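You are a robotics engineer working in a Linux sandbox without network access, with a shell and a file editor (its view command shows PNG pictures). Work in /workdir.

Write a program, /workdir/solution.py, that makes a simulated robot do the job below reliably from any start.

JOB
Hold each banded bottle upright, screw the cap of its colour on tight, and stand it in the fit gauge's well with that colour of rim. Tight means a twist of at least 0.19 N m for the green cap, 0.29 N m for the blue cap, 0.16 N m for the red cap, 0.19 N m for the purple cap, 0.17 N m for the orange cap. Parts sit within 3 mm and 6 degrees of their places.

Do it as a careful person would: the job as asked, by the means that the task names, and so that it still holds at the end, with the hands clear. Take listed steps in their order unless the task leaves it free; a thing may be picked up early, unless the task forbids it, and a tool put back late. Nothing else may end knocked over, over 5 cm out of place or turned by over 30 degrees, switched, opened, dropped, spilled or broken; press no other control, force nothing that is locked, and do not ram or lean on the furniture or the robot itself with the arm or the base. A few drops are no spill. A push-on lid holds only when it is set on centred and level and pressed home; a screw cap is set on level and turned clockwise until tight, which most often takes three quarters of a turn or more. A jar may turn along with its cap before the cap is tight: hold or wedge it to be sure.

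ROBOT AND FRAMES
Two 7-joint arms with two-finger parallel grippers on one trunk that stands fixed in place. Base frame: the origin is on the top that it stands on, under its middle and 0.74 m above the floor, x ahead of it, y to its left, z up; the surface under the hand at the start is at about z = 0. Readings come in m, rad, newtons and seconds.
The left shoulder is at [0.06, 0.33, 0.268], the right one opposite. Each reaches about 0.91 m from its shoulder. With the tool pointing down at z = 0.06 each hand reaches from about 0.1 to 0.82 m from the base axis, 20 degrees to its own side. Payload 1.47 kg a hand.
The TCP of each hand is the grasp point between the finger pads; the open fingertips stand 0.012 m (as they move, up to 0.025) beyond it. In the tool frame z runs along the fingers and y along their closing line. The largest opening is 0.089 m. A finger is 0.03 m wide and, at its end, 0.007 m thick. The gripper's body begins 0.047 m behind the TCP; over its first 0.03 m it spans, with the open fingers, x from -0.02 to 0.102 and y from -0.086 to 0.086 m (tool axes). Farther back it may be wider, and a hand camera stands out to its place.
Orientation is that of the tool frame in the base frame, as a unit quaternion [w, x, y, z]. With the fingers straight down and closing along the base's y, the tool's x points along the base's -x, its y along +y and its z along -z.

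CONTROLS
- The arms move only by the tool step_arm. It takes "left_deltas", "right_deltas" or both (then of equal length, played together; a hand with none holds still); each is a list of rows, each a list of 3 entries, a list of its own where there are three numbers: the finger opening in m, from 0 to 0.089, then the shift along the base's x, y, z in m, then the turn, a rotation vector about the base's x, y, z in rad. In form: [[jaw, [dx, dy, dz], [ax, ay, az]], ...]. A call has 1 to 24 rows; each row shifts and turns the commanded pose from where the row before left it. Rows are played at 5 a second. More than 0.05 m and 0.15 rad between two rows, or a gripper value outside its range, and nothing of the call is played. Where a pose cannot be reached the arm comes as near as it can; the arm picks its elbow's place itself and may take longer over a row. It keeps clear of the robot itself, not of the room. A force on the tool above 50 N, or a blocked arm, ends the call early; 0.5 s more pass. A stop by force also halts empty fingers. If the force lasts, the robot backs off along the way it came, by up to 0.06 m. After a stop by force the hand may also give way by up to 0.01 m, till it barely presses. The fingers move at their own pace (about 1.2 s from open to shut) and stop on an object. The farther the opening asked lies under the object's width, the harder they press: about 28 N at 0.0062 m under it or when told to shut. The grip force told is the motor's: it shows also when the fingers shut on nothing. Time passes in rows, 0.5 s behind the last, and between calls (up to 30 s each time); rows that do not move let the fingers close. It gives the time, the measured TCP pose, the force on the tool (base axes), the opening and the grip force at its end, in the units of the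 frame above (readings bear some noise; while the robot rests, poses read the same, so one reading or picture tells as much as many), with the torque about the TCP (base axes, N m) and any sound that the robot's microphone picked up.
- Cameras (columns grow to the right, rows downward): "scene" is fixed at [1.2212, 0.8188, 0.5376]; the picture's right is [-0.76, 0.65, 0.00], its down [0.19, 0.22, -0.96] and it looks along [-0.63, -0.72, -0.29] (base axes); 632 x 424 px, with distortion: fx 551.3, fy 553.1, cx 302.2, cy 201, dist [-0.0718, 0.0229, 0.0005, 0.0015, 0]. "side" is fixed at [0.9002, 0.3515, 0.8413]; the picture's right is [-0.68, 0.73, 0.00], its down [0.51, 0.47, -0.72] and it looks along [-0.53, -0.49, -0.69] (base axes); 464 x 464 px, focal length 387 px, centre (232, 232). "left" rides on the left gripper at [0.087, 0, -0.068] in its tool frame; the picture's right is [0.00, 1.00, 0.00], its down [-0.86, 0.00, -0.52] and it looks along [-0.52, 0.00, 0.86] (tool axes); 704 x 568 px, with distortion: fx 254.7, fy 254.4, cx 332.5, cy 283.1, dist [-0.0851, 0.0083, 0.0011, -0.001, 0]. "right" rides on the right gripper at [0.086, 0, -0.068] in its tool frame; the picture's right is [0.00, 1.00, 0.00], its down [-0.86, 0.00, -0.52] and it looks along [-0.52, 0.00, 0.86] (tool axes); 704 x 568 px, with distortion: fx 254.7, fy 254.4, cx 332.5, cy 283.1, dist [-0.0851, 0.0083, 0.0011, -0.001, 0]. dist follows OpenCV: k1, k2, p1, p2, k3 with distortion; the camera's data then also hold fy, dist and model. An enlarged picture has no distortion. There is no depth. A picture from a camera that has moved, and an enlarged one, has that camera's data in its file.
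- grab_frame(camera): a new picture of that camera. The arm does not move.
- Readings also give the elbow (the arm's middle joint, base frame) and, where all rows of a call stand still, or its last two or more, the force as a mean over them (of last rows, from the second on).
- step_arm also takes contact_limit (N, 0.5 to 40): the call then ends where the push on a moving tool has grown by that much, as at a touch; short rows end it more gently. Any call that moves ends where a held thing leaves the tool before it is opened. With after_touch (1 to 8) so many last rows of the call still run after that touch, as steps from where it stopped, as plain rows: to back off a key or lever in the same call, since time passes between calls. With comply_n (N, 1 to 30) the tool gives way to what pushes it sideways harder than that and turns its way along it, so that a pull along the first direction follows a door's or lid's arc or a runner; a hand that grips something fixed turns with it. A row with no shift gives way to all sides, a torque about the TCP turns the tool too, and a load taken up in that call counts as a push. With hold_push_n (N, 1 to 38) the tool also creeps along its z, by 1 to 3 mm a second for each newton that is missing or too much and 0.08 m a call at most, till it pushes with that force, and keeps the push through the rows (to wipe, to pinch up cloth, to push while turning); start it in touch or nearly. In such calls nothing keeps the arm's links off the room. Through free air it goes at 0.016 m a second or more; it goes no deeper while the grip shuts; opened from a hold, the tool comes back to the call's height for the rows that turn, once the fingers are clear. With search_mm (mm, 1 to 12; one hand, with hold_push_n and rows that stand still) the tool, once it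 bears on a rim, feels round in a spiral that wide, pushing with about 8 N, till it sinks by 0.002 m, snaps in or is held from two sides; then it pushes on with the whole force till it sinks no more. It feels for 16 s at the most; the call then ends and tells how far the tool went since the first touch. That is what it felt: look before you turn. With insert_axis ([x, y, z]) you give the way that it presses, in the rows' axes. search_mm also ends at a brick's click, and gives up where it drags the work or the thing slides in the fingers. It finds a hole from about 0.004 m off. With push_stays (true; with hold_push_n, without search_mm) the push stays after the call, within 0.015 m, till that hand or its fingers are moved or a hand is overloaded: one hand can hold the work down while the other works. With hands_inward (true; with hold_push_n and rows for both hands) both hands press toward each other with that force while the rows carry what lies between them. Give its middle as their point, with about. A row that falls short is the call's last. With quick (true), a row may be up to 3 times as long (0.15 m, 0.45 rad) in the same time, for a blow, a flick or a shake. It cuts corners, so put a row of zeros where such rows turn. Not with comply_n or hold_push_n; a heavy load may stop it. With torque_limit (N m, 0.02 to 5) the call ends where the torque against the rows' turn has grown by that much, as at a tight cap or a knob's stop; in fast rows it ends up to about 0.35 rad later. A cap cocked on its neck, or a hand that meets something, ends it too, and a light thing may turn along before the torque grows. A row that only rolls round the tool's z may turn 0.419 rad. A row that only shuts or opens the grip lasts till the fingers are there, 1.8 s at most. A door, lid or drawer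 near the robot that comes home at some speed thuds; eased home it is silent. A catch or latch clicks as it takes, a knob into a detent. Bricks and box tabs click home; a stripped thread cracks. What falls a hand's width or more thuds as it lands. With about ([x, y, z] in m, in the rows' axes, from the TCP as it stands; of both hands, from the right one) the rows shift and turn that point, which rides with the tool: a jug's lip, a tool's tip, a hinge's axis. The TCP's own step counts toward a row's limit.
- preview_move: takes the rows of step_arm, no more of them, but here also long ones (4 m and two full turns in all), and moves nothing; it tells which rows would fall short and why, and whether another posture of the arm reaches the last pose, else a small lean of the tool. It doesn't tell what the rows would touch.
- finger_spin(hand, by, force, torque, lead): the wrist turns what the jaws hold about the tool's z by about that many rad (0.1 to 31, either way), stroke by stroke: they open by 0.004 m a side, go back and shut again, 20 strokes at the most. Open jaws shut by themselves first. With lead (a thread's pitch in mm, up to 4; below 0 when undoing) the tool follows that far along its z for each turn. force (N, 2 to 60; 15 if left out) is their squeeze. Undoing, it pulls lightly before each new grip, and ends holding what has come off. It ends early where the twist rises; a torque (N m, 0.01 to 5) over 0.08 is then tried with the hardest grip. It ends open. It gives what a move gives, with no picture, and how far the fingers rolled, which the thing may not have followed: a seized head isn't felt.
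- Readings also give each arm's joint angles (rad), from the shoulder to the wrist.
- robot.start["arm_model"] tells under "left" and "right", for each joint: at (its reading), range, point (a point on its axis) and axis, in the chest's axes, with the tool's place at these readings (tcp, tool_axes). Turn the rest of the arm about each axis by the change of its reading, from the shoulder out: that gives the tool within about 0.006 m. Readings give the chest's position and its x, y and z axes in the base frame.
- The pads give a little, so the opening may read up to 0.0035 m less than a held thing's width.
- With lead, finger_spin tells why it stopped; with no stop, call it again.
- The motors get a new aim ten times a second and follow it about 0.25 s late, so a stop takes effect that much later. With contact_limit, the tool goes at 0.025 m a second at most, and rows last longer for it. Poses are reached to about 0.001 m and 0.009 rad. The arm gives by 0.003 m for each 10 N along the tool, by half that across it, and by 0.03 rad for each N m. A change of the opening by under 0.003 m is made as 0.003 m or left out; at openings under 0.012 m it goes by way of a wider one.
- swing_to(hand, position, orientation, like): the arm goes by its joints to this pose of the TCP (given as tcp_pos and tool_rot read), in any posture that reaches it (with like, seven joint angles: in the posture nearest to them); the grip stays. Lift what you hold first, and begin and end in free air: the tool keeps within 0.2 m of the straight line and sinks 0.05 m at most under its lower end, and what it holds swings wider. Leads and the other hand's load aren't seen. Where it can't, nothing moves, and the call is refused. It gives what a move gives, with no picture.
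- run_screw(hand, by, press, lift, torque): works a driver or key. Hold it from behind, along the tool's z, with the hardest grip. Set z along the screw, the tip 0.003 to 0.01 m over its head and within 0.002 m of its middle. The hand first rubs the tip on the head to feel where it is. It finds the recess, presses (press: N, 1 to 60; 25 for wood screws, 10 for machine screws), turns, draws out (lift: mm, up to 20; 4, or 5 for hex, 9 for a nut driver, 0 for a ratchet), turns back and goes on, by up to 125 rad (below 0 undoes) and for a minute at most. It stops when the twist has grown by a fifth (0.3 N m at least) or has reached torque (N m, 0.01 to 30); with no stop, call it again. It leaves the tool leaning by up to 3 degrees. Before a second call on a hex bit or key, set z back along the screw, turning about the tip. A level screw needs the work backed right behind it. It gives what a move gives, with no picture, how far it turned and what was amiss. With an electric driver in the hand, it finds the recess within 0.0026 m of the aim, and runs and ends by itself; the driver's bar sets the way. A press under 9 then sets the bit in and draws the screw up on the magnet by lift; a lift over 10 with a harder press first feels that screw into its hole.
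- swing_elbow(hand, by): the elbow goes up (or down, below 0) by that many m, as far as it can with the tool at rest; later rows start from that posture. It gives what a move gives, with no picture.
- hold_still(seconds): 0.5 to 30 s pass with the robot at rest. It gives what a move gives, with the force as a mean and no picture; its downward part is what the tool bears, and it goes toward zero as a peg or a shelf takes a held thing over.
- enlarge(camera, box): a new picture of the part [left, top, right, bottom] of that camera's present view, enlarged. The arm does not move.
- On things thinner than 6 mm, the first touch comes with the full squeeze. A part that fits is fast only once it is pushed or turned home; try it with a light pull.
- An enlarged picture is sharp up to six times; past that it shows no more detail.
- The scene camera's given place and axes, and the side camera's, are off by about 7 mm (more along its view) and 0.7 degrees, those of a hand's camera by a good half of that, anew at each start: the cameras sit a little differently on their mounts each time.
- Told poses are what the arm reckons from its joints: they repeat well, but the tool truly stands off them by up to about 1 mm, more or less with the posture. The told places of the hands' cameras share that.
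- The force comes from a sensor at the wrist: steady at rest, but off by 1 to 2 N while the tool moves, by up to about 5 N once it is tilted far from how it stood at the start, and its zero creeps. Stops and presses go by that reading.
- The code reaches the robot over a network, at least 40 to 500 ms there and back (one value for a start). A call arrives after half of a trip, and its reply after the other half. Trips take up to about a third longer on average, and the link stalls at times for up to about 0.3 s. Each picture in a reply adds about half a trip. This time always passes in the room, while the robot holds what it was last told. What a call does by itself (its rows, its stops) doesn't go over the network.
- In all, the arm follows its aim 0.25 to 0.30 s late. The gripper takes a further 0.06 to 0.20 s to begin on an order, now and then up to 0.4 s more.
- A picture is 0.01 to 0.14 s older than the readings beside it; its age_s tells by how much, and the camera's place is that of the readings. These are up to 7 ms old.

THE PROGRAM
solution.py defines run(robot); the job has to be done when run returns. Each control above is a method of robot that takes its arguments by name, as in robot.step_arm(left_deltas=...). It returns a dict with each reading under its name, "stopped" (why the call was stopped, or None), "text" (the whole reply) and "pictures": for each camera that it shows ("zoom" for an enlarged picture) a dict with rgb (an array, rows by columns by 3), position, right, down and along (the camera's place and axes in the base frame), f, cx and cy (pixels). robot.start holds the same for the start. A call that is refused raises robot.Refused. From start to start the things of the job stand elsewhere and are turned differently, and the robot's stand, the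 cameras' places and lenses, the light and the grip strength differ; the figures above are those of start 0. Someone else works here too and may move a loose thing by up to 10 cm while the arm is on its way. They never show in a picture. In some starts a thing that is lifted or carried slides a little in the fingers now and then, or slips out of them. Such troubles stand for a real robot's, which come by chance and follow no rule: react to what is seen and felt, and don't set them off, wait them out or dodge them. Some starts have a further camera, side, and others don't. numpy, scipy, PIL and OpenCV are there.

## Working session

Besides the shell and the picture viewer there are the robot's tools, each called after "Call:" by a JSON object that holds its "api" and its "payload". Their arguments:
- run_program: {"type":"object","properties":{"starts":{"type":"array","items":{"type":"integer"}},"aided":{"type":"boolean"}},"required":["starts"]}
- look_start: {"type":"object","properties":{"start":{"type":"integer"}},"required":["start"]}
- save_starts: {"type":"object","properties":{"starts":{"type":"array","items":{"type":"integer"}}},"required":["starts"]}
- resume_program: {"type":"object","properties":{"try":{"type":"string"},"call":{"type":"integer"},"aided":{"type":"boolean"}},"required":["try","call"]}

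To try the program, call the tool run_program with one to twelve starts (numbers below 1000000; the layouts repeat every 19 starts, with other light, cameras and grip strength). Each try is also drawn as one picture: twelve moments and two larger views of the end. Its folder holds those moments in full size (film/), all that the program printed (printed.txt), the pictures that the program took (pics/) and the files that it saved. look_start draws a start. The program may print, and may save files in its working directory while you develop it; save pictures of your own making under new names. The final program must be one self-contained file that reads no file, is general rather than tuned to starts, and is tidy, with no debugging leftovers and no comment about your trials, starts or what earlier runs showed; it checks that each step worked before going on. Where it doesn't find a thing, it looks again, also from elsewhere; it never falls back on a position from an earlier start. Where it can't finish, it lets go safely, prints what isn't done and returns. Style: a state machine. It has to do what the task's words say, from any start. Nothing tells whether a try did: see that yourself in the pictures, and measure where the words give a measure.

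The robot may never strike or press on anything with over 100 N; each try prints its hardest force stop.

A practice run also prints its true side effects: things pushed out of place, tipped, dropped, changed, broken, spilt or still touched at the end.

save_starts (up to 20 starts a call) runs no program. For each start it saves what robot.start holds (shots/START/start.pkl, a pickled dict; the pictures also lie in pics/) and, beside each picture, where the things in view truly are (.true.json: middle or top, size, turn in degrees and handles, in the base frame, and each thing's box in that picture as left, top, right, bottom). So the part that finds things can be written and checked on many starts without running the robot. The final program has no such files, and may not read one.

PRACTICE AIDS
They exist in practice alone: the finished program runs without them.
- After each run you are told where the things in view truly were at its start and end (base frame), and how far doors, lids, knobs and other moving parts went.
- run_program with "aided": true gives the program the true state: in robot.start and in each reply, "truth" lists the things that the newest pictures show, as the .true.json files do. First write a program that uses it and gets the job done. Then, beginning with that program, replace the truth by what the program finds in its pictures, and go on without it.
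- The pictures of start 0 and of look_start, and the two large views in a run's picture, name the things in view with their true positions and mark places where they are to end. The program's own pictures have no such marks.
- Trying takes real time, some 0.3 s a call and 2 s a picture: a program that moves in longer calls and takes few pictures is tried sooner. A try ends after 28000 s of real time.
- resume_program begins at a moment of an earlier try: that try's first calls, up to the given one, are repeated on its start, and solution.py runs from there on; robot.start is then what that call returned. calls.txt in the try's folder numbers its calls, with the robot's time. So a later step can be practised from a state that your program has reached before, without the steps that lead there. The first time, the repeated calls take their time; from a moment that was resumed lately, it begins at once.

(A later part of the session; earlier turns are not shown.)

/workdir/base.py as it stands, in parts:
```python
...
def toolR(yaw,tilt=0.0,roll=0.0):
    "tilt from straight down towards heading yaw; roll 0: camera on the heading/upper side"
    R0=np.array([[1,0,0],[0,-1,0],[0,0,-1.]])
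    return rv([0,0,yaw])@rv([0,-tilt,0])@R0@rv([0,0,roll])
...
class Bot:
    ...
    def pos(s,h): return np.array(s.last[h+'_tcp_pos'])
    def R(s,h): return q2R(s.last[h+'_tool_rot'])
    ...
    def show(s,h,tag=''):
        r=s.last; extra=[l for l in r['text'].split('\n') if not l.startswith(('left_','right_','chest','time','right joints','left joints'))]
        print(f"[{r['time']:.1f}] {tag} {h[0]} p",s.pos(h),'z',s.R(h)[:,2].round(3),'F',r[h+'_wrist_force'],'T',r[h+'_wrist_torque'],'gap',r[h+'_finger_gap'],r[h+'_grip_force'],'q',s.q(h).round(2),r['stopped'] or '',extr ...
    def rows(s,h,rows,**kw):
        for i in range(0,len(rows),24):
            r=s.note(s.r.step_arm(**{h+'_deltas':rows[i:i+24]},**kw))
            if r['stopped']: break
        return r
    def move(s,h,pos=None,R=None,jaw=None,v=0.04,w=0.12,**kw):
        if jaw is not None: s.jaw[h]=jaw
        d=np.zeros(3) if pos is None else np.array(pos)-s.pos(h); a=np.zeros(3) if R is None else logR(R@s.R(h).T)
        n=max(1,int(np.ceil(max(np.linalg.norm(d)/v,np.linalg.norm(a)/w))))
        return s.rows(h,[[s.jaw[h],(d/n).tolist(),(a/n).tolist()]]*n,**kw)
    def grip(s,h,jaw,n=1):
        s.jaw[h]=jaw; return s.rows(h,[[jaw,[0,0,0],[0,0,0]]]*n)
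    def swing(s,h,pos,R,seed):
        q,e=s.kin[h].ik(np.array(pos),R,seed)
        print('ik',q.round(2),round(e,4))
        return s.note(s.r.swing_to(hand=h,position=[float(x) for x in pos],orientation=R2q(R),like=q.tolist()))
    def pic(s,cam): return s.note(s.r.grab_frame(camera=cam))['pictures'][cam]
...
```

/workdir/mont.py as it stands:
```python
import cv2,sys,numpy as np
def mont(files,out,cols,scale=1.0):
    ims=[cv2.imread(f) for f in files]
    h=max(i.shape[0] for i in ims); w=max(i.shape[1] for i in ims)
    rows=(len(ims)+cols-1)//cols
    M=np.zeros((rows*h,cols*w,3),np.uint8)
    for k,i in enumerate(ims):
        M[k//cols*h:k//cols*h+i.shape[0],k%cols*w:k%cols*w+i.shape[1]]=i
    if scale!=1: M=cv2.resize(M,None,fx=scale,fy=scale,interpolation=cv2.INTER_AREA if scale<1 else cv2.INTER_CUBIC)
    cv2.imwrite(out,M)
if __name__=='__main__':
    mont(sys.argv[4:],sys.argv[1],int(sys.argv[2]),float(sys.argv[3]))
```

```bash
cd /workdir; head -45 runs/004_start1/printed.txt | cut -c1-250; ls runs/004_start1/pics/*.png | xargs -n1 basename | tr '\n' ' '; cat runs/004_start1/calls.txt | tr '\n' ';' | cut -c1-1200
```

```text
ik [-0.05  0.01  0.    2.58  1.48  1.51 -2.6 ] 0.0
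[2.6]  l p [0.4003 0.1048 0.2179] z [ 0.003 -0.995 -0.103] F [-0.4, 0.0, 0.5] T [0.1, -0.03, 0.11] gap 0.0888 0.0 q [ 0.02  0.01 -0.07  2.58  1.48  1.5  -2.6 ]  
[3.9]  l p [0.4    0.1042 0.1192] z [ 0.    -0.995 -0.096] F [-0.4, 0.0, 0.1] T [0.05, -0.03, 0.12] gap 0.0888 0.1 q [-0.04  0.36  0.    2.51  1.5   1.49 -2.87]  
ik [ 0.1   0.18  0.    1.74 -0.    1.22 -0.  ] 0.0
[7.7]  r p [ 0.5846 -0.2776  0.2561] z [ 0.004 -0.002 -1.   ] F [-0.2, 0.0, 0.2] T [-0.01, -0.03, 0.0] gap 0.0888 0.0 q [ 0.04  0.18  0.07  1.75 -0.02  1.22  0.01]  
[11.6]  r p [ 0.5859 -0.2778  0.131 ] z [ 0.    -0.002 -1.   ] F [0.3, 0.3, 0.5] T [-0.04, 0.04, -0.01] gap 0.06 0.2 q [ 0.1   0.3   0.    1.95 -0.    0.89  0.  ]  
[13.0] closed r p [ 0.5859 -0.2781  0.1305] z [-0.004  0.004 -1.   ] F [-0.3, 0.2, 0.2] T [0.0, -0.02, 0.0] gap 0.0344 23.9 q [ 0.1   0.3   0.    1.94  0.    0.9  -0.01]  
[14.8] lift r p [ 0.5843 -0.2778  0.266 ] z [ 0.002 -0.004 -1.   ] F [-0.4, 0.3, -0.1] T [-0.04, -0.05, -0.01] gap 0.0344 24.6 q [ 0.1   0.17  0.    1.72 -0.    1.25  0.  ]  
{'name': 'green banded bottle', 'centre': [0.584, -0.278, 0.202], 'size': [0.047, 0.047, 0.122], 'yaw': 135.0, 'tilt': 1, 'foot_top_z': [0.14, 0.263]}
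[17.5]  r p [0.3998 0.0196 0.2518] z [-0.004 -0.002 -1.   ] F [-0.1, 0.0, -0.2] T [0.0, 0.0, -0.01] gap 0.0344 23.7 q [ 0.45  0.05  0.36  1.92 -0.02  1.18  0.02]  
[18.6]  r p [0.4003 0.0201 0.2077] z [ 0.002  0.001 -1.   ] F [0.2, 0.3, 0.0] T [-0.05, 0.03, -0.01] gap 0.0344 23.4 q [ 0.45  0.09  0.36  2.01 -0.04  1.05  0.03]  
[20.1]  l p [0.4004 0.0246 0.1098] z [-0.004 -0.995 -0.096] F [-0.7, 0.2, 0.5] T [0.09, -0.03, 0.16] gap 0.0888 0.0 q [ 0.08  0.41  0.13  2.47  1.72  1.38 -2.88]  
{'name': 'green banded bottle', 'centre': [0.4, 0.019, 0.142], 'size': [0.047, 0.047, 0.122], 'yaw': 175.0, 'tilt': 0, 'foot_top_z': [0.081, 0.203]}
[22.6]  l p [0.4002 0.0251 0.1099] z [-0.002 -0.995 -0.098] F [-0.6, 0.0, 1.1] T [0.3, 0.1, 0.25] gap 0.0456 23.6 q [ 0.08  0.4   0.13  2.47  1.72  1.38 -2.88]  
[22.6]  r p [0.4002 0.0199 0.2074] z [ 0.  0. -1.] F [0.1, 0.4, -0.4] T [-0.23, -0.15, -0.12] gap 0.0344 23.7 q [ 0.45  0.09  0.36  2.   -0.04  1.06  0.03]  
{'name': 'green banded bottle', 'centre': [0.4, 0.019, 0.142], 'size': [0.047, 0.047, 0.122], 'yaw': 175.0, 'tilt': 0, 'foot_top_z': [0.081, 0.203]}
[27.7]  r p [0.1559 0.0631 0.2623] z [-0.005 -0.007 -1.   ] F [-0.2, 0.1, -0.1] T [-0.01, 0.01, 0.0] gap 0.0596 0.0 q [ 0.7  -0.28  0.57  2.18  0.16  1.21 -0.14]  
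[31.2]  r p [0.1565 0.0639 0.0298] z [ 0.006  0.002 -1.   ] F [0.3, 0.2, 0.7] T [-0.04, 0.04, 0.0] gap 0.0596 0.0 q [ 0.72  0.22  0.58  2.48 -0.27  0.48  0.2 ]  
[33.2] closed r p [0.1565 0.0638 0.03  ] z [ 0.008  0.003 -1.   ] F [0.1, 0.0, 0.7] T [-0.01, 0.03, -0.01] gap 0.0412 24.0 q [ 0.72  0.22  0.58  2.48 -0.27  0.48  0.2 ]  
[35.4]  r p [0.1558 0.0633 0.2636] z [-0.001  0.004 -1.   ] F [-0.3, 0.4, 0.5] T [-0.08, -0.04, -0.01] gap 0.0412 23.4 q [ 0.67 -0.3   0.6   2.19  0.18  1.2  -0.16]  
{'name': 'green cap', 'centre': [0.156, 0.063, 0.246], 'size': [0.042, 0.042, 0.018], 'yaw': 55.0, 'tilt': 0, 'foot_top_z': [0.237, 0.255]}
[42.8]  r p [0.4002 0.0204 0.271 ] z [-0.004 -0.001 -1.   ] F [-0.2, 0.1, 0.0] T [-0.01, -0.02, -0.01] gap 0.0412 23.5 q [ 0.36  0.04  0.45  1.87 -0.02  1.24 -2.58]  
{'name': 'green banded bottle', 'centre': [0.4, 0.019, 0.142], 'size': [0.047, 0.047, 0.122], 'yaw': 175.0, 'tilt': 0, 'foot_top_z': [0.081, 0.203]} {'name': 'green cap', 'centre': [0.401, 0.021, 0.254], 'size': [0.042, 0.042, 0.018], 'yaw': 173.0, '
[44.2]  r p [0.3992 0.0184 0.2343] z [ 0.004  0.003 -1.   ] F [0.3, 0.4, 0.1] T [-0.07, 0.06, 0.0] gap 0.0412 23.6 q [ 0.36  0.05  0.45  1.97 -0.03  1.12 -2.59]  
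{'name': 'green cap', 'centre': [0.4, 0.018, 0.216], 'size': [0.042, 0.042, 0.018], 'yaw': 173.0, 'tilt': 0, 'foot_top_z': [0.207, 0.226]}
[47.3] touch r p [0.3993 0.0185 0.2175] z [ 0.001  0.004 -1.   ] F [-0.2, 0.2, 0.5] T [0.04, 0.02, -0.01] gap 0.0412 23.7 q [ 0.36  0.07  0.45  2.   -0.03  1.08 -2.58] stopped in row 10 (right hand): the force on the tool changed by as much as was as
[47.3]  l p [0.4003 0.0253 0.1089] z [-0.003 -0.995 -0.095] F [-0.5, -0.1, 0.7] T [0.12, -0.04, 0.15] gap 0.0456 23.4 q [ 0.08  0.41  0.13  2.47  1.72  1.38 -2.89] stopped in row 10 (right hand): the force on the tool changed by as much as was asked;
{'name': 'green cap', 'centre': [0.4, 0.019, 0.2], 'size': [0.042, 0.042, 0.018], 'yaw': 173.0, 'tilt': 0, 'foot_top_z': [0.191, 0.209]} {'name': 'green banded bottle', 'centre': [0.4, 0.019, 0.141], 'size': [0.047, 0.047, 0.122], 'yaw': 175.0, 'tilt
[49.3] turn0 r p [0.3993 0.0194 0.2161] z [ 0.004  0.004 -1.   ] F [-1.2, 0.1, 4.9] T [0.05, 0.2, 0.03] gap 0.0412 23.8 q [ 0.38  0.07  0.44  2.   -0.04  1.07 -2.18]  
{'name': 'green cap', 'centre': [0.4, 0.019, 0.199], 'size': [0.042, 0.042, 0.018], 'yaw': 150.0, 'tilt': 0, 'foot_top_z': [0.19, 0.208]} 175.0
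[51.1] turn1 r p [0.3996 0.0196 0.2161] z [ 0.004  0.001 -1.   ] F [-1.6, 0.2, 5.1] T [0.06, 0.15, 0.03] gap 0.0412 23.7 q [ 0.39  0.08  0.42  2.   -0.04  1.08 -1.78]  
{'name': 'green cap', 'centre': [0.4, 0.019, 0.199], 'size': [0.042, 0.042, 0.018], 'yaw': 127.0, 'tilt': 0, 'foot_top_z': [0.19, 0.208]} 175.0
[53.0] turn2 r p [0.3994 0.0196 0.2157] z [ 0.004 -0.    -1.   ] F [0.5, 1.4, 4.0] T [-0.04, 0.06, 0.03] gap 0.0412 23.3 q [ 0.4   0.07  0.41  2.   -0.04  1.07 -1.37]  
{'name': 'green cap', 'centre': [0.4, 0.019, 0.199], 'size': [0.042, 0.042, 0.018], 'yaw': 104.0, 'tilt': 0, 'foot_top_z': [0.19, 0.208]} 175.0
[54.8] turn3 r p [0.3996 0.0195 0.215 ] z [ 0.001  0.002 -1.   ] F [-0.4, 0.7, 5.4] T [0.04, -0.03, 0.02] gap 0.0412 23.4 q [ 0.42  0.08  0.4   2.   -0.03  1.08 -0.98]  
{'name': 'green cap', 'centre': [0.4, 0.019, 0.199], 'size': [0.042, 0.042, 0.018], 'yaw': 81.0, 'tilt': 0, 'foot_top_z': [0.189, 0.208]} 175.0
[56.5] turn4 r p [0.4    0.0192 0.2153] z [-0.001  0.002 -1.   ] F [-0.3, 1.0, 4.6] T [-0.06, -0.01, 0.03] gap 0.0412 23.2 q [ 0.43  0.08  0.38  2.   -0.03  1.08 -0.58]  
{'name': 'green cap', 'centre': [0.4, 0.019, 0.198], 'size': [0.042, 0.042, 0.018], 'yaw': 58.0, 'tilt': 0, 'foot_top_z': [0.189, 0.208]} 175.0
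[58.2] turn5 r p [0.3999 0.0192 0.215 ] z [ 0.003  0.004 -1.   ] F [0.3, 0.9, 4.6] T [-0.07, 0.13, 0.02] gap 0.0412 23.6 q [ 0.44  0.07  0.37  2.   -0.03  1.07 -0.18]  
{'name': 'green cap', 'centre': [0.4, 0.019, 0.198], 'size': [0.042, 0.042, 0.018], 'yaw': 35.0, 'tilt': 1, 'foot_top_z': [0.189, 0.207]} 175.0
[60.0] turn6 r p [0.4003 0.0193 0.2148] z [ 0.001  0.004 -1.   ] F [0.0, 0.1, 5.4] T [-0.14, 0.08, 0.04] gap 0.0412 23.1 q [ 0.45  0.08  0.35  2.   -0.03  1.07  0.22]  
{'name': 'green cap', 'centre': [0.4, 0.019, 0.198], 'size': [0.042, 0.042, 0.018], 'yaw': 12.0, 'tilt': 0, 'foot_top_z': [0.189, 0.207]} 175.0
[61.7] turn7 r p [0.4002 0.019  0.2145] z [-0.     0.004 -1.   ] F [0.5, -0.2, 4.5] T [-0.08, 0.08, 0.04] gap 0.0412 23.2 q [ 0.46  0.08  0.34  2.   -0.02  1.07  0.61]  
{'name': 'green cap', 'centre': [0.4, 0.019, 0.198], 'size': [0.042, 0.042, 0.018], 'yaw': -10.0, 'tilt': 0, 'foot_top_z': [0.188, 0.207]} 175.0
[63.5] turn8 r p [0.4003 0.0188 0.2144] z [ 0.001  0.006 -1.   ] F [-0.3, -0.5, 5.0] T [-0.1, 0.07, 0.04] gap 0.0412 23.5 q [ 0.48  0.07  0.33  2.   -0.02  1.07  1.01]  
000_left.png 000_right.png 000_scene.png 000_side.png 006_right.png 010_right.png 012_scene.png 017_left.png 022_left.png 023_right.png 026_right.png 030_right.png 032_scene.png 036_left.png 038_left.png 040_left.png 041_zoom.png 044_left.png 046_left.png 048_left.png 051_left.png 053_left.png 055_left.png 058_left.png 060_left.png 062_left.png 065_left.png 067_left.png 069_left.png 070_zoom.png 1 2.6 s swing_to;2 3.9 s step_arm;3 7.7 s swing_to;4 9.2 s step_arm;5 9.4 s grab_frame;6 11.6 s step_arm;7 13.0 s step_arm;8 13.2 s grab_frame;9 14.8 s step_arm;10 14.9 s grab_frame;11 17.5 s step_arm;12 18.6 s step_arm;13 20.1 s step_arm;14 20.2 s grab_frame;15 22.6 s step_arm;16 24.0 s step_arm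;17 25.1 s step_arm;18 25.3 s grab_frame;19 25.5 s grab_frame;20 27.7 s step_arm;21 29.2 s step_arm;22 29.4 s grab_frame;23 31.2 s step_arm;24 33.2 s step_arm;25 33.3 s grab_frame;26 35.4 s step_arm;27 35.6 s grab_frame;28 37.8 s step_arm;29 42.8 s step_arm;30 43.0 s grab_frame;31 44.2 s step_arm;32 44.4 s grab_frame;33 47.3 s step_arm;34 47.5 s grab_frame;35 47.7 s enlarge;36 49.3 s step_arm;37 49.5 s grab_frame;38 51.1 s step_arm;39 51.2 s grab_frame;40 53.0 s step_arm;41 53.2 s grab_frame;42 54.8 s step_arm;43 54.9 s grab_frame;44 56.5 s step_arm;45 56.7 s grab_frame;46 58.2 s step_arm;47 58.4 s grab_frame;48 60.0 s step_arm;49 60.1 s grab_frame;50 61.7 s step_arm;51 61.9 s grab_frame;52 63.5 s step_arm;53 63.6 s grab_frame;54 65.2 s step_arm;55 65.4 s grab_frame;56 67.0 s step_arm;57 67.1 s grab_frame;58 68.7 s step_arm;59 68.8 s grab_frame;60 69.1 s enlarge;
```

```bash
cd /workdir; P=runs/004_start1/pics; python3 mont.py v/a.png 3 0.8 $P/006_right.png $P/023_right.png $P/030_right.png $P/022_left.png $P/069_left.png $P/070_zoom.png
```

```text
(no output)
```

View /workdir/v/a.png

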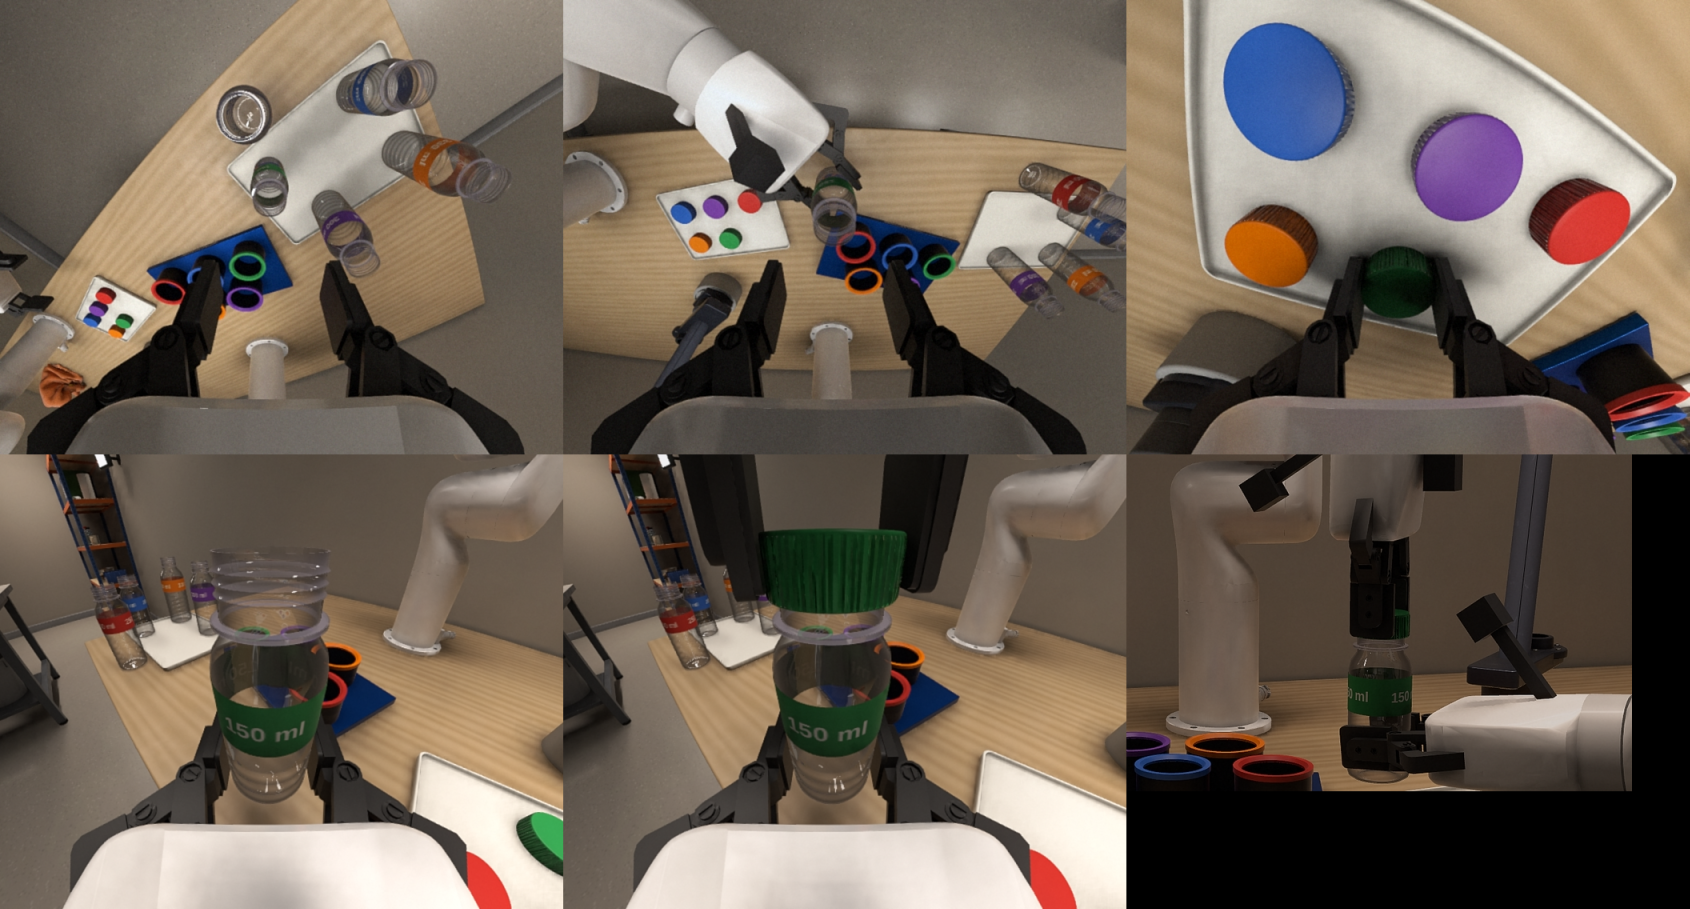

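```bash
cd /workdir; cat > e3.py <<'E'
def run(robot):
    b=Bot(robot); T=b.truth; c='green'
    b.jaw['left']=0
    b.grip('right',0.05); b.show('right')
    b.rows('right',[[0.05,[0,0,0],[0,0,0.4]]]*12); b.show('right'); b.pic('left'); print(T[c+' cap'])
    b.grip('right',0.0); b.show('right')
    a=0
    for k in range(24):
        r=b.rows('right',[[0,[0,0,0],[0,0,-0.1]]]*4,hold_push_n=4,torque_limit=0.06); b.show('right',f'turn{k}'); 
        if r['stopped']: break
    for k in range(30):
        r=b.rows('right',[[0,[0,0,0],[0,0,-0.04]]]*1); b.pic('left'); R=b.R('right')
        print(k,round(np.degrees(np.arctan2(R[1,0],R[0,0])),1),b.pos('right')[2],r['right_wrist_torque'],r['left_wrist_torque'],r['right_wrist_force'][2],T[c+' cap']['yaw'],T[c+' banded bottle']['yaw'],[l for l in r['text'].split('\n') if not l.startswith(('left_','right_','chest','time','right joints','left joints'))])
E
cat base.py e3.py > solution.py
```

```text
(no output)
```

Call:
{"api": "resume_program", "payload": {"try": "004_start1", "call": 58, "aided": true}}

```text
start 1: the program ran to its end; ended at 121 s after 71 calls; force stops 0; side effects: test green is still touched; test green cap is still touched; picture: runs/005_start1/film.png
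truly, at the start (base frame, m): fit gauge middle [0.349, -0.199, 0.027], turned 120.0 degrees; green banded bottle middle [0.585, -0.278, 0.065], turned 135.0 degrees; blue banded bottle middle [0.706, -0.381, 0.073], turned -64.0 degrees; red banded bottle middle [0.664, -0.245, 0.075], turned 49.0 degrees; purple banded bottle middle [0.538, -0.384, 0.083], turned -75.0 degrees; orange banded bottle middle [0.642, -0.474, 0.085], turned 146.0 degrees; green cap middle [0.156, 0.064, 0.013], turned 55.0 degrees; blue cap middle [0.14, 0.163, 0.013], turned 55.0 degrees; red cap middle [0.255, 0.082, 0.013], turned 55.0 degrees; purple cap middle [0.197, 0.122, 0.013], turned 55.0 degrees; orange cap middle [0.099, 0.104, 0.013], turned 55.0 degrees; bottle tray middle [0.612, -0.371, 0.006], turned 135.0 degrees; cap tray middle [0.177, 0.093, 0.006], turned 145.0 degrees
truly, at the end (base frame, m): fit gauge middle [0.349, -0.199, 0.027], turned 120.0 degrees; green banded bottle middle [0.399, 0.021, 0.14], turned 150.0 degrees; blue banded bottle middle [0.706, -0.381, 0.073], turned -64.0 degrees; red banded bottle middle [0.664, -0.245, 0.075], turned 49.0 degrees; purple banded bottle middle [0.538, -0.384, 0.083], turned -75.0 degrees; orange banded bottle middle [0.642, -0.474, 0.085], turned 146.0 degrees; green cap middle [0.399, 0.02, 0.195], turned 58.0 degrees; blue cap middle [0.14, 0.163, 0.013], turned 55.0 degrees; red cap middle [0.255, 0.082, 0.013], turned 55.0 degrees; purple cap middle [0.197, 0.122, 0.013], turned 55.0 degrees; orange cap middle [0.099, 0.104, 0.013], turned 55.0 degrees; cap tray middle [0.177, 0.093, 0.006], turned 145.0 degrees
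.05, -0.09] gap 0.0416 23.0 q [ 0.43  0.08  0.37  2.01 -0.03  1.06  0.03] stopped in row 3 (right hand): the torque grew by the amount asked; the commanded pose is now the measured one ['stopped in row 3 (right hand): the torque grew by the amount asked; the commanded pose is now the measured one']
0 43.7 0.2089 [-0.01, -0.02, 0.11] [0.04, -0.07, 0.07] 0.6 107.0 175.0 []
1 41.2 0.2089 [-0.07, -0.01, 0.13] [0.07, -0.06, -0.01] 0.4 104.0 175.0 []
2 39.0 0.2088 [-0.05, -0.04, 0.14] [0.06, -0.06, -0.01] 0.1 102.0 174.0 []
3 36.8 0.2088 [-0.02, -0.05, 0.19] [0.03, -0.06, -0.03] 0.3 100.0 174.0 []
4 34.6 0.2088 [-0.03, -0.04, 0.2] [0.05, -0.06, -0.09] 0.4 98.0 174.0 []
5 32.0 0.2088 [0.0, -0.02, 0.25] [0.02, -0.06, -0.07] 0.0 95.0 174.0 []
6 30.1 0.2088 [-0.03, -0.01, 0.27] [0.0, -0.06, -0.1] 0.2 93.0 174.0 []
7 27.8 0.2088 [-0.04, -0.05, 0.3] [0.01, -0.05, -0.14] -0.1 91.0 174.0 []
8 25.7 0.2087 [-0.05, 0.01, 0.33] [0.01, -0.06, -0.16] 0.2 89.0 174.0 []
9 23.2 0.2087 [0.0, -0.02, 0.34] [-0.03, -0.06, -0.17] -0.1 86.0 174.0 []
10 21.0 0.2087 [-0.04, -0.01, 0.34] [0.02, -0.06, -0.17] 0.0 84.0 174.0 []
11 18.9 0.2087 [-0.04, 0.03, 0.43] [-0.02, -0.05, -0.35] 0.1 82.0 174.0 []
12 16.6 0.2087 [-0.06, 0.03, 0.4] [0.02, -0.06, -0.29] -0.1 79.0 171.0 []
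13 14.0 0.2087 [0.15, 0.01, 0.35] [-0.02, -0.06, -0.23] 0.1 77.0 169.0 []
14 11.7 0.209 [0.06, 0.08, 0.34] [0.0, -0.08, -0.23] 0.1 75.0 167.0 []
15 9.9 0.2086 [0.07, 0.02, 0.47] [0.07, 0.0, -0.33] 0.2 73.0 165.0 []
16 7.9 0.2089 [0.06, 0.01, 0.62] [0.12, 0.03, -0.44] -0.2 71.0 163.0 []
17 5.3 0.2089 [0.01, -0.03, 0.53] [0.16, 0.06, -0.39] -0.1 70.0 162.0 []
18 3.0 0.2086 [0.01, -0.03, 0.51] [0.24, 0.03, -0.41] 0.1 70.0 162.0 []
19 1.1 0.2089 [-0.01, 0.0, 0.67] [0.16, 0.02, -0.61] 0.2 70.0 162.0 []
20 -1.6 0.2086 [0.04, 0.01, 0.64] [0.17, 0.03, -0.53] 0.1 70.0 162.0 []
21 -3.9 0.2086 [-0.02, -0.01, 0.55] [0.18, 0.02, -0.43] -0.1 70.0 162.0 []
22 -6.0 0.2087 [0.01, -0.08, 0.56] [0.2, 0.03, -0.47] 0.2 70.0 162.0 []
23 -8.3 0.2086 [-0.07, -0.05, 0.68] [0.18, -0.02, -0.59] 0.3 70.0 162.0 []
24 -10.2 0.2086 [0.02, -0.07, 0.76] [0.18, 0.01, -0.66] 0.0 69.0 161.0 []
25 -12.4 0.2087 [0.0, -0.07, 0.81] [0.14, 0.01, -0.75] 0.1 67.0 159.0 []
26 -15.1 0.2085 [0.05, 0.01, 0.66] [0.16, -0.04, -0.56] 0.2 65.0 157.0 []
27 -17.2 0.2084 [0.1, -0.01, 0.61] [0.15, 0.02, -0.52] 0.1 63.0 155.0 []
28 -19.7 0.2083 [-0.05, -0.01, 0.59] [0.12, 0.01, -0.52] 0.0 60.0 152.0 []
29 -22.1 0.2085 [0.03, -0.02, 0.52] [0.13, 0.0, -0.47] 0.2 58.0 150.0 []
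```

```bash
cd /workdir; head -12 runs/005_start1/printed.txt | cut -c1-200; sed -n 1p runs/005_start1/calls.txt;  tail -2 runs/005_start1/calls.txt; cat runs/003_start1/calls.txt | tr '\n' ';'
```

```text
[70.6]  r p [0.4    0.018  0.2147] z [-0.     0.003 -1.   ] F [-0.1, 0.2, -0.1] T [-0.04, -0.01, -0.01] gap 0.0504 0.0 q [ 0.51  0.07  0.29  2.   -0.02  1.07  2.21]  
[73.7]  r p [0.3992 0.0186 0.2111] z [ 0.004  0.003 -1.   ] F [-0.2, 0.1, 0.0] T [-0.03, -0.03, 0.0] gap 0.0504 0.1 q [ 0.34  0.08  0.47  2.01 -0.04  1.06 -2.57]  
{'name': 'green cap', 'centre': [0.4, 0.019, 0.198], 'size': [0.042, 0.042, 0.018], 'yaw': -102.0, 'tilt': 0, 'foot_top_z': [0.189, 0.207]}
[75.8]  r p [0.3996 0.0185 0.2113] z [ 0.003  0.004 -1.   ] F [-0.1, 0.8, 0.5] T [-0.07, 0.0, -0.01] gap 0.0416 23.4 q [ 0.34  0.08  0.47  2.01 -0.04  1.06 -2.57]  
[77.7] turn0 r p [0.3994 0.0185 0.2106] z [ 0.004  0.004 -1.   ] F [0.4, -0.1, 4.1] T [-0.01, 0.11, 0.03] gap 0.0416 23.3 q [ 0.35  0.08  0.46  2.01 -0.04  1.05 -2.18]  
[79.2] turn1 r p [0.3998 0.0188 0.2104] z [ 0.001  0.004 -1.   ] F [-0.5, 0.5, 3.2] T [-0.06, 0.03, 0.04] gap 0.0416 23.7 q [ 0.37  0.08  0.44  2.01 -0.04  1.06 -1.78]  
[80.7] turn2 r p [0.3995 0.0186 0.2102] z [ 0.002  0.004 -1.   ] F [-0.1, 0.5, 3.7] T [-0.05, 0.02, 0.03] gap 0.0416 23.4 q [ 0.38  0.08  0.43  2.01 -0.04  1.06 -1.37]  
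[82.2] turn3 r p [0.3999 0.0192 0.2096] z [ 0.001  0.004 -1.   ] F [-0.6, 0.4, 4.5] T [-0.03, 0.07, 0.03] gap 0.0416 23.4 q [ 0.4   0.08  0.41  2.01 -0.03  1.06 -0.98]  
[83.7] turn4 r p [0.3997 0.0188 0.2099] z [-0.001  0.002 -1.   ] F [0.1, 1.3, 3.5] T [0.02, -0.05, 0.02] gap 0.0416 23.7 q [ 0.41  0.08  0.4   2.   -0.03  1.06 -0.58]  
[85.3] turn5 r p [0.3997 0.019  0.2094] z [-0.001  0.002 -1.   ] F [0.3, 0.9, 4.5] T [0.09, 0.04, 0.04] gap 0.0416 23.3 q [ 0.43  0.08  0.38  2.01 -0.03  1.06 -0.18]  
[86.8] turn6 r p [0.3999 0.0188 0.2091] z [-0.002  0.006 -1.   ] F [0.1, 0.4, 0.8] T [-0.01, -0.05, -0.09] gap 0.0416 23.0 q [ 0.43  0.08  0.37  2.01 -0.03  1.06  0.03] stopped in row 3 (right hand): 
0 43.7 0.2089 [-0.01, -0.02, 0.11] [0.04, -0.07, 0.07] 0.6 107.0 175.0 []
1 2.6 s swing_to
128 120.8 s step_arm
129 120.9 s grab_frame
1 2.5 s swing_to;2 2.6 s enlarge;3 2.9 s enlarge;4 6.5 s step_arm;5 6.6 s enlarge;6 8.2 s step_arm;7 8.3 s enlarge;8 9.5 s step_arm;9 9.7 s enlarge;10 13.2 s step_arm;11 13.4 s enlarge;12 17.3 s swing_to;13 19.3 s step_arm;14 19.5 s grab_frame;15 21.8 s step_arm;16 22.0 s grab_frame;17 25.4 s step_arm;18 25.5 s grab_frame;19 27.9 s step_arm;20 28.0 s grab_frame;21 30.1 s step_arm;22 30.3 s grab_frame;23 32.3 s step_arm;24 32.4 s grab_frame;25 35.2 s step_arm;26 35.4 s grab_frame;27 35.6 s grab_frame;
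```

```bash
cd /workdir; cat > e4.py <<'E'
def az(p): return np.arctan2(p[1]+.33,p[0]-.06)
def run(robot):
    b=Bot(robot); T=b.truth; h='right'
    print('cams',list(robot.start['pictures']))
    b.swing('left',[0.4,0.45,0.3],toolR(0.3),[-0.3,0,0,1.5,0,1.5,0])
    b.swing('right',[0.4,-0.33,0.33],toolR(0),[0,0,0,1.2,0,1.2,0])
    seen={}
    def look(tag,held=None):
        b.pic('right')
        for n,t in T.items():
            c=np.array(t['centre'])
            if n in seen and n!=held and np.linalg.norm(c-seen[n])>0.006: print('  MOVED',b.last['time'],tag,n,seen[n],t)
            seen[n]=c
    look('start')
    for c in ['purple','green','red','orange','blue']:
        for n in [c+' banded bottle',c+' cap']:
            t=T[n]; top=np.array([*t['centre'][:2],t['foot_top_z'][1]])
            if t['tilt']>5 or np.hypot(top[0]-.06,top[1]+.33)>0.66 or np.hypot(top[0]-.06,top[1]-.33)<0.2: continue
            R=toolR(az(top))
            b.move(h,[*top[:2],0.27],R,jaw=0.06); look('above '+n)
            t=T[n]; top=np.array([*t['centre'][:2],t['foot_top_z'][1]])
            b.move(h,top+[0,0,0.06],R); look('near '+n)
            t=T[n]; top=np.array([*t['centre'][:2],t['foot_top_z'][1]])
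            b.move(h,top+[0,0,0.008],R,v=0.02); b.grip(h,0); g=b.last['right_finger_gap']
            rel=np.array(t['centre'])-b.pos(h); print(n,b.last['time'],'gap',g,b.last['right_grip_force'])
            z=0.33 if 'bottle' in n else 0.22
            far=[0.3,-0.45,z] if 'bottle' in n else [0.3,-0.05,z]
            ok=True
            for k,P in enumerate([[*top[:2],z],far,[*top[:2],z],top+[0,0,0.012]]):
                r=b.move(h,P,R,v=0.025); look('carry',n); t=T[n]; d=np.array(t['centre'])-b.pos(h)-rel
                if r['stopped'] or np.linalg.norm(d)>0.0025 or t['tilt']>1:
                    print('  SLIP',k,d,t); b.show(h)
                    rel=rel+d
                if r['right_finger_gap']<0.02 or np.linalg.norm(d)>0.03: ok=False; break
            if not ok:
                b.r.hold_still(seconds=2); b.pic('scene'); print('  after',T[n])
            b.grip(h,0.06); b.move(h,[*b.pos(h)[:2],0.27]); look('after',n)
E
cat base.py e4.py > solution.py
```

```text
(no output)
```

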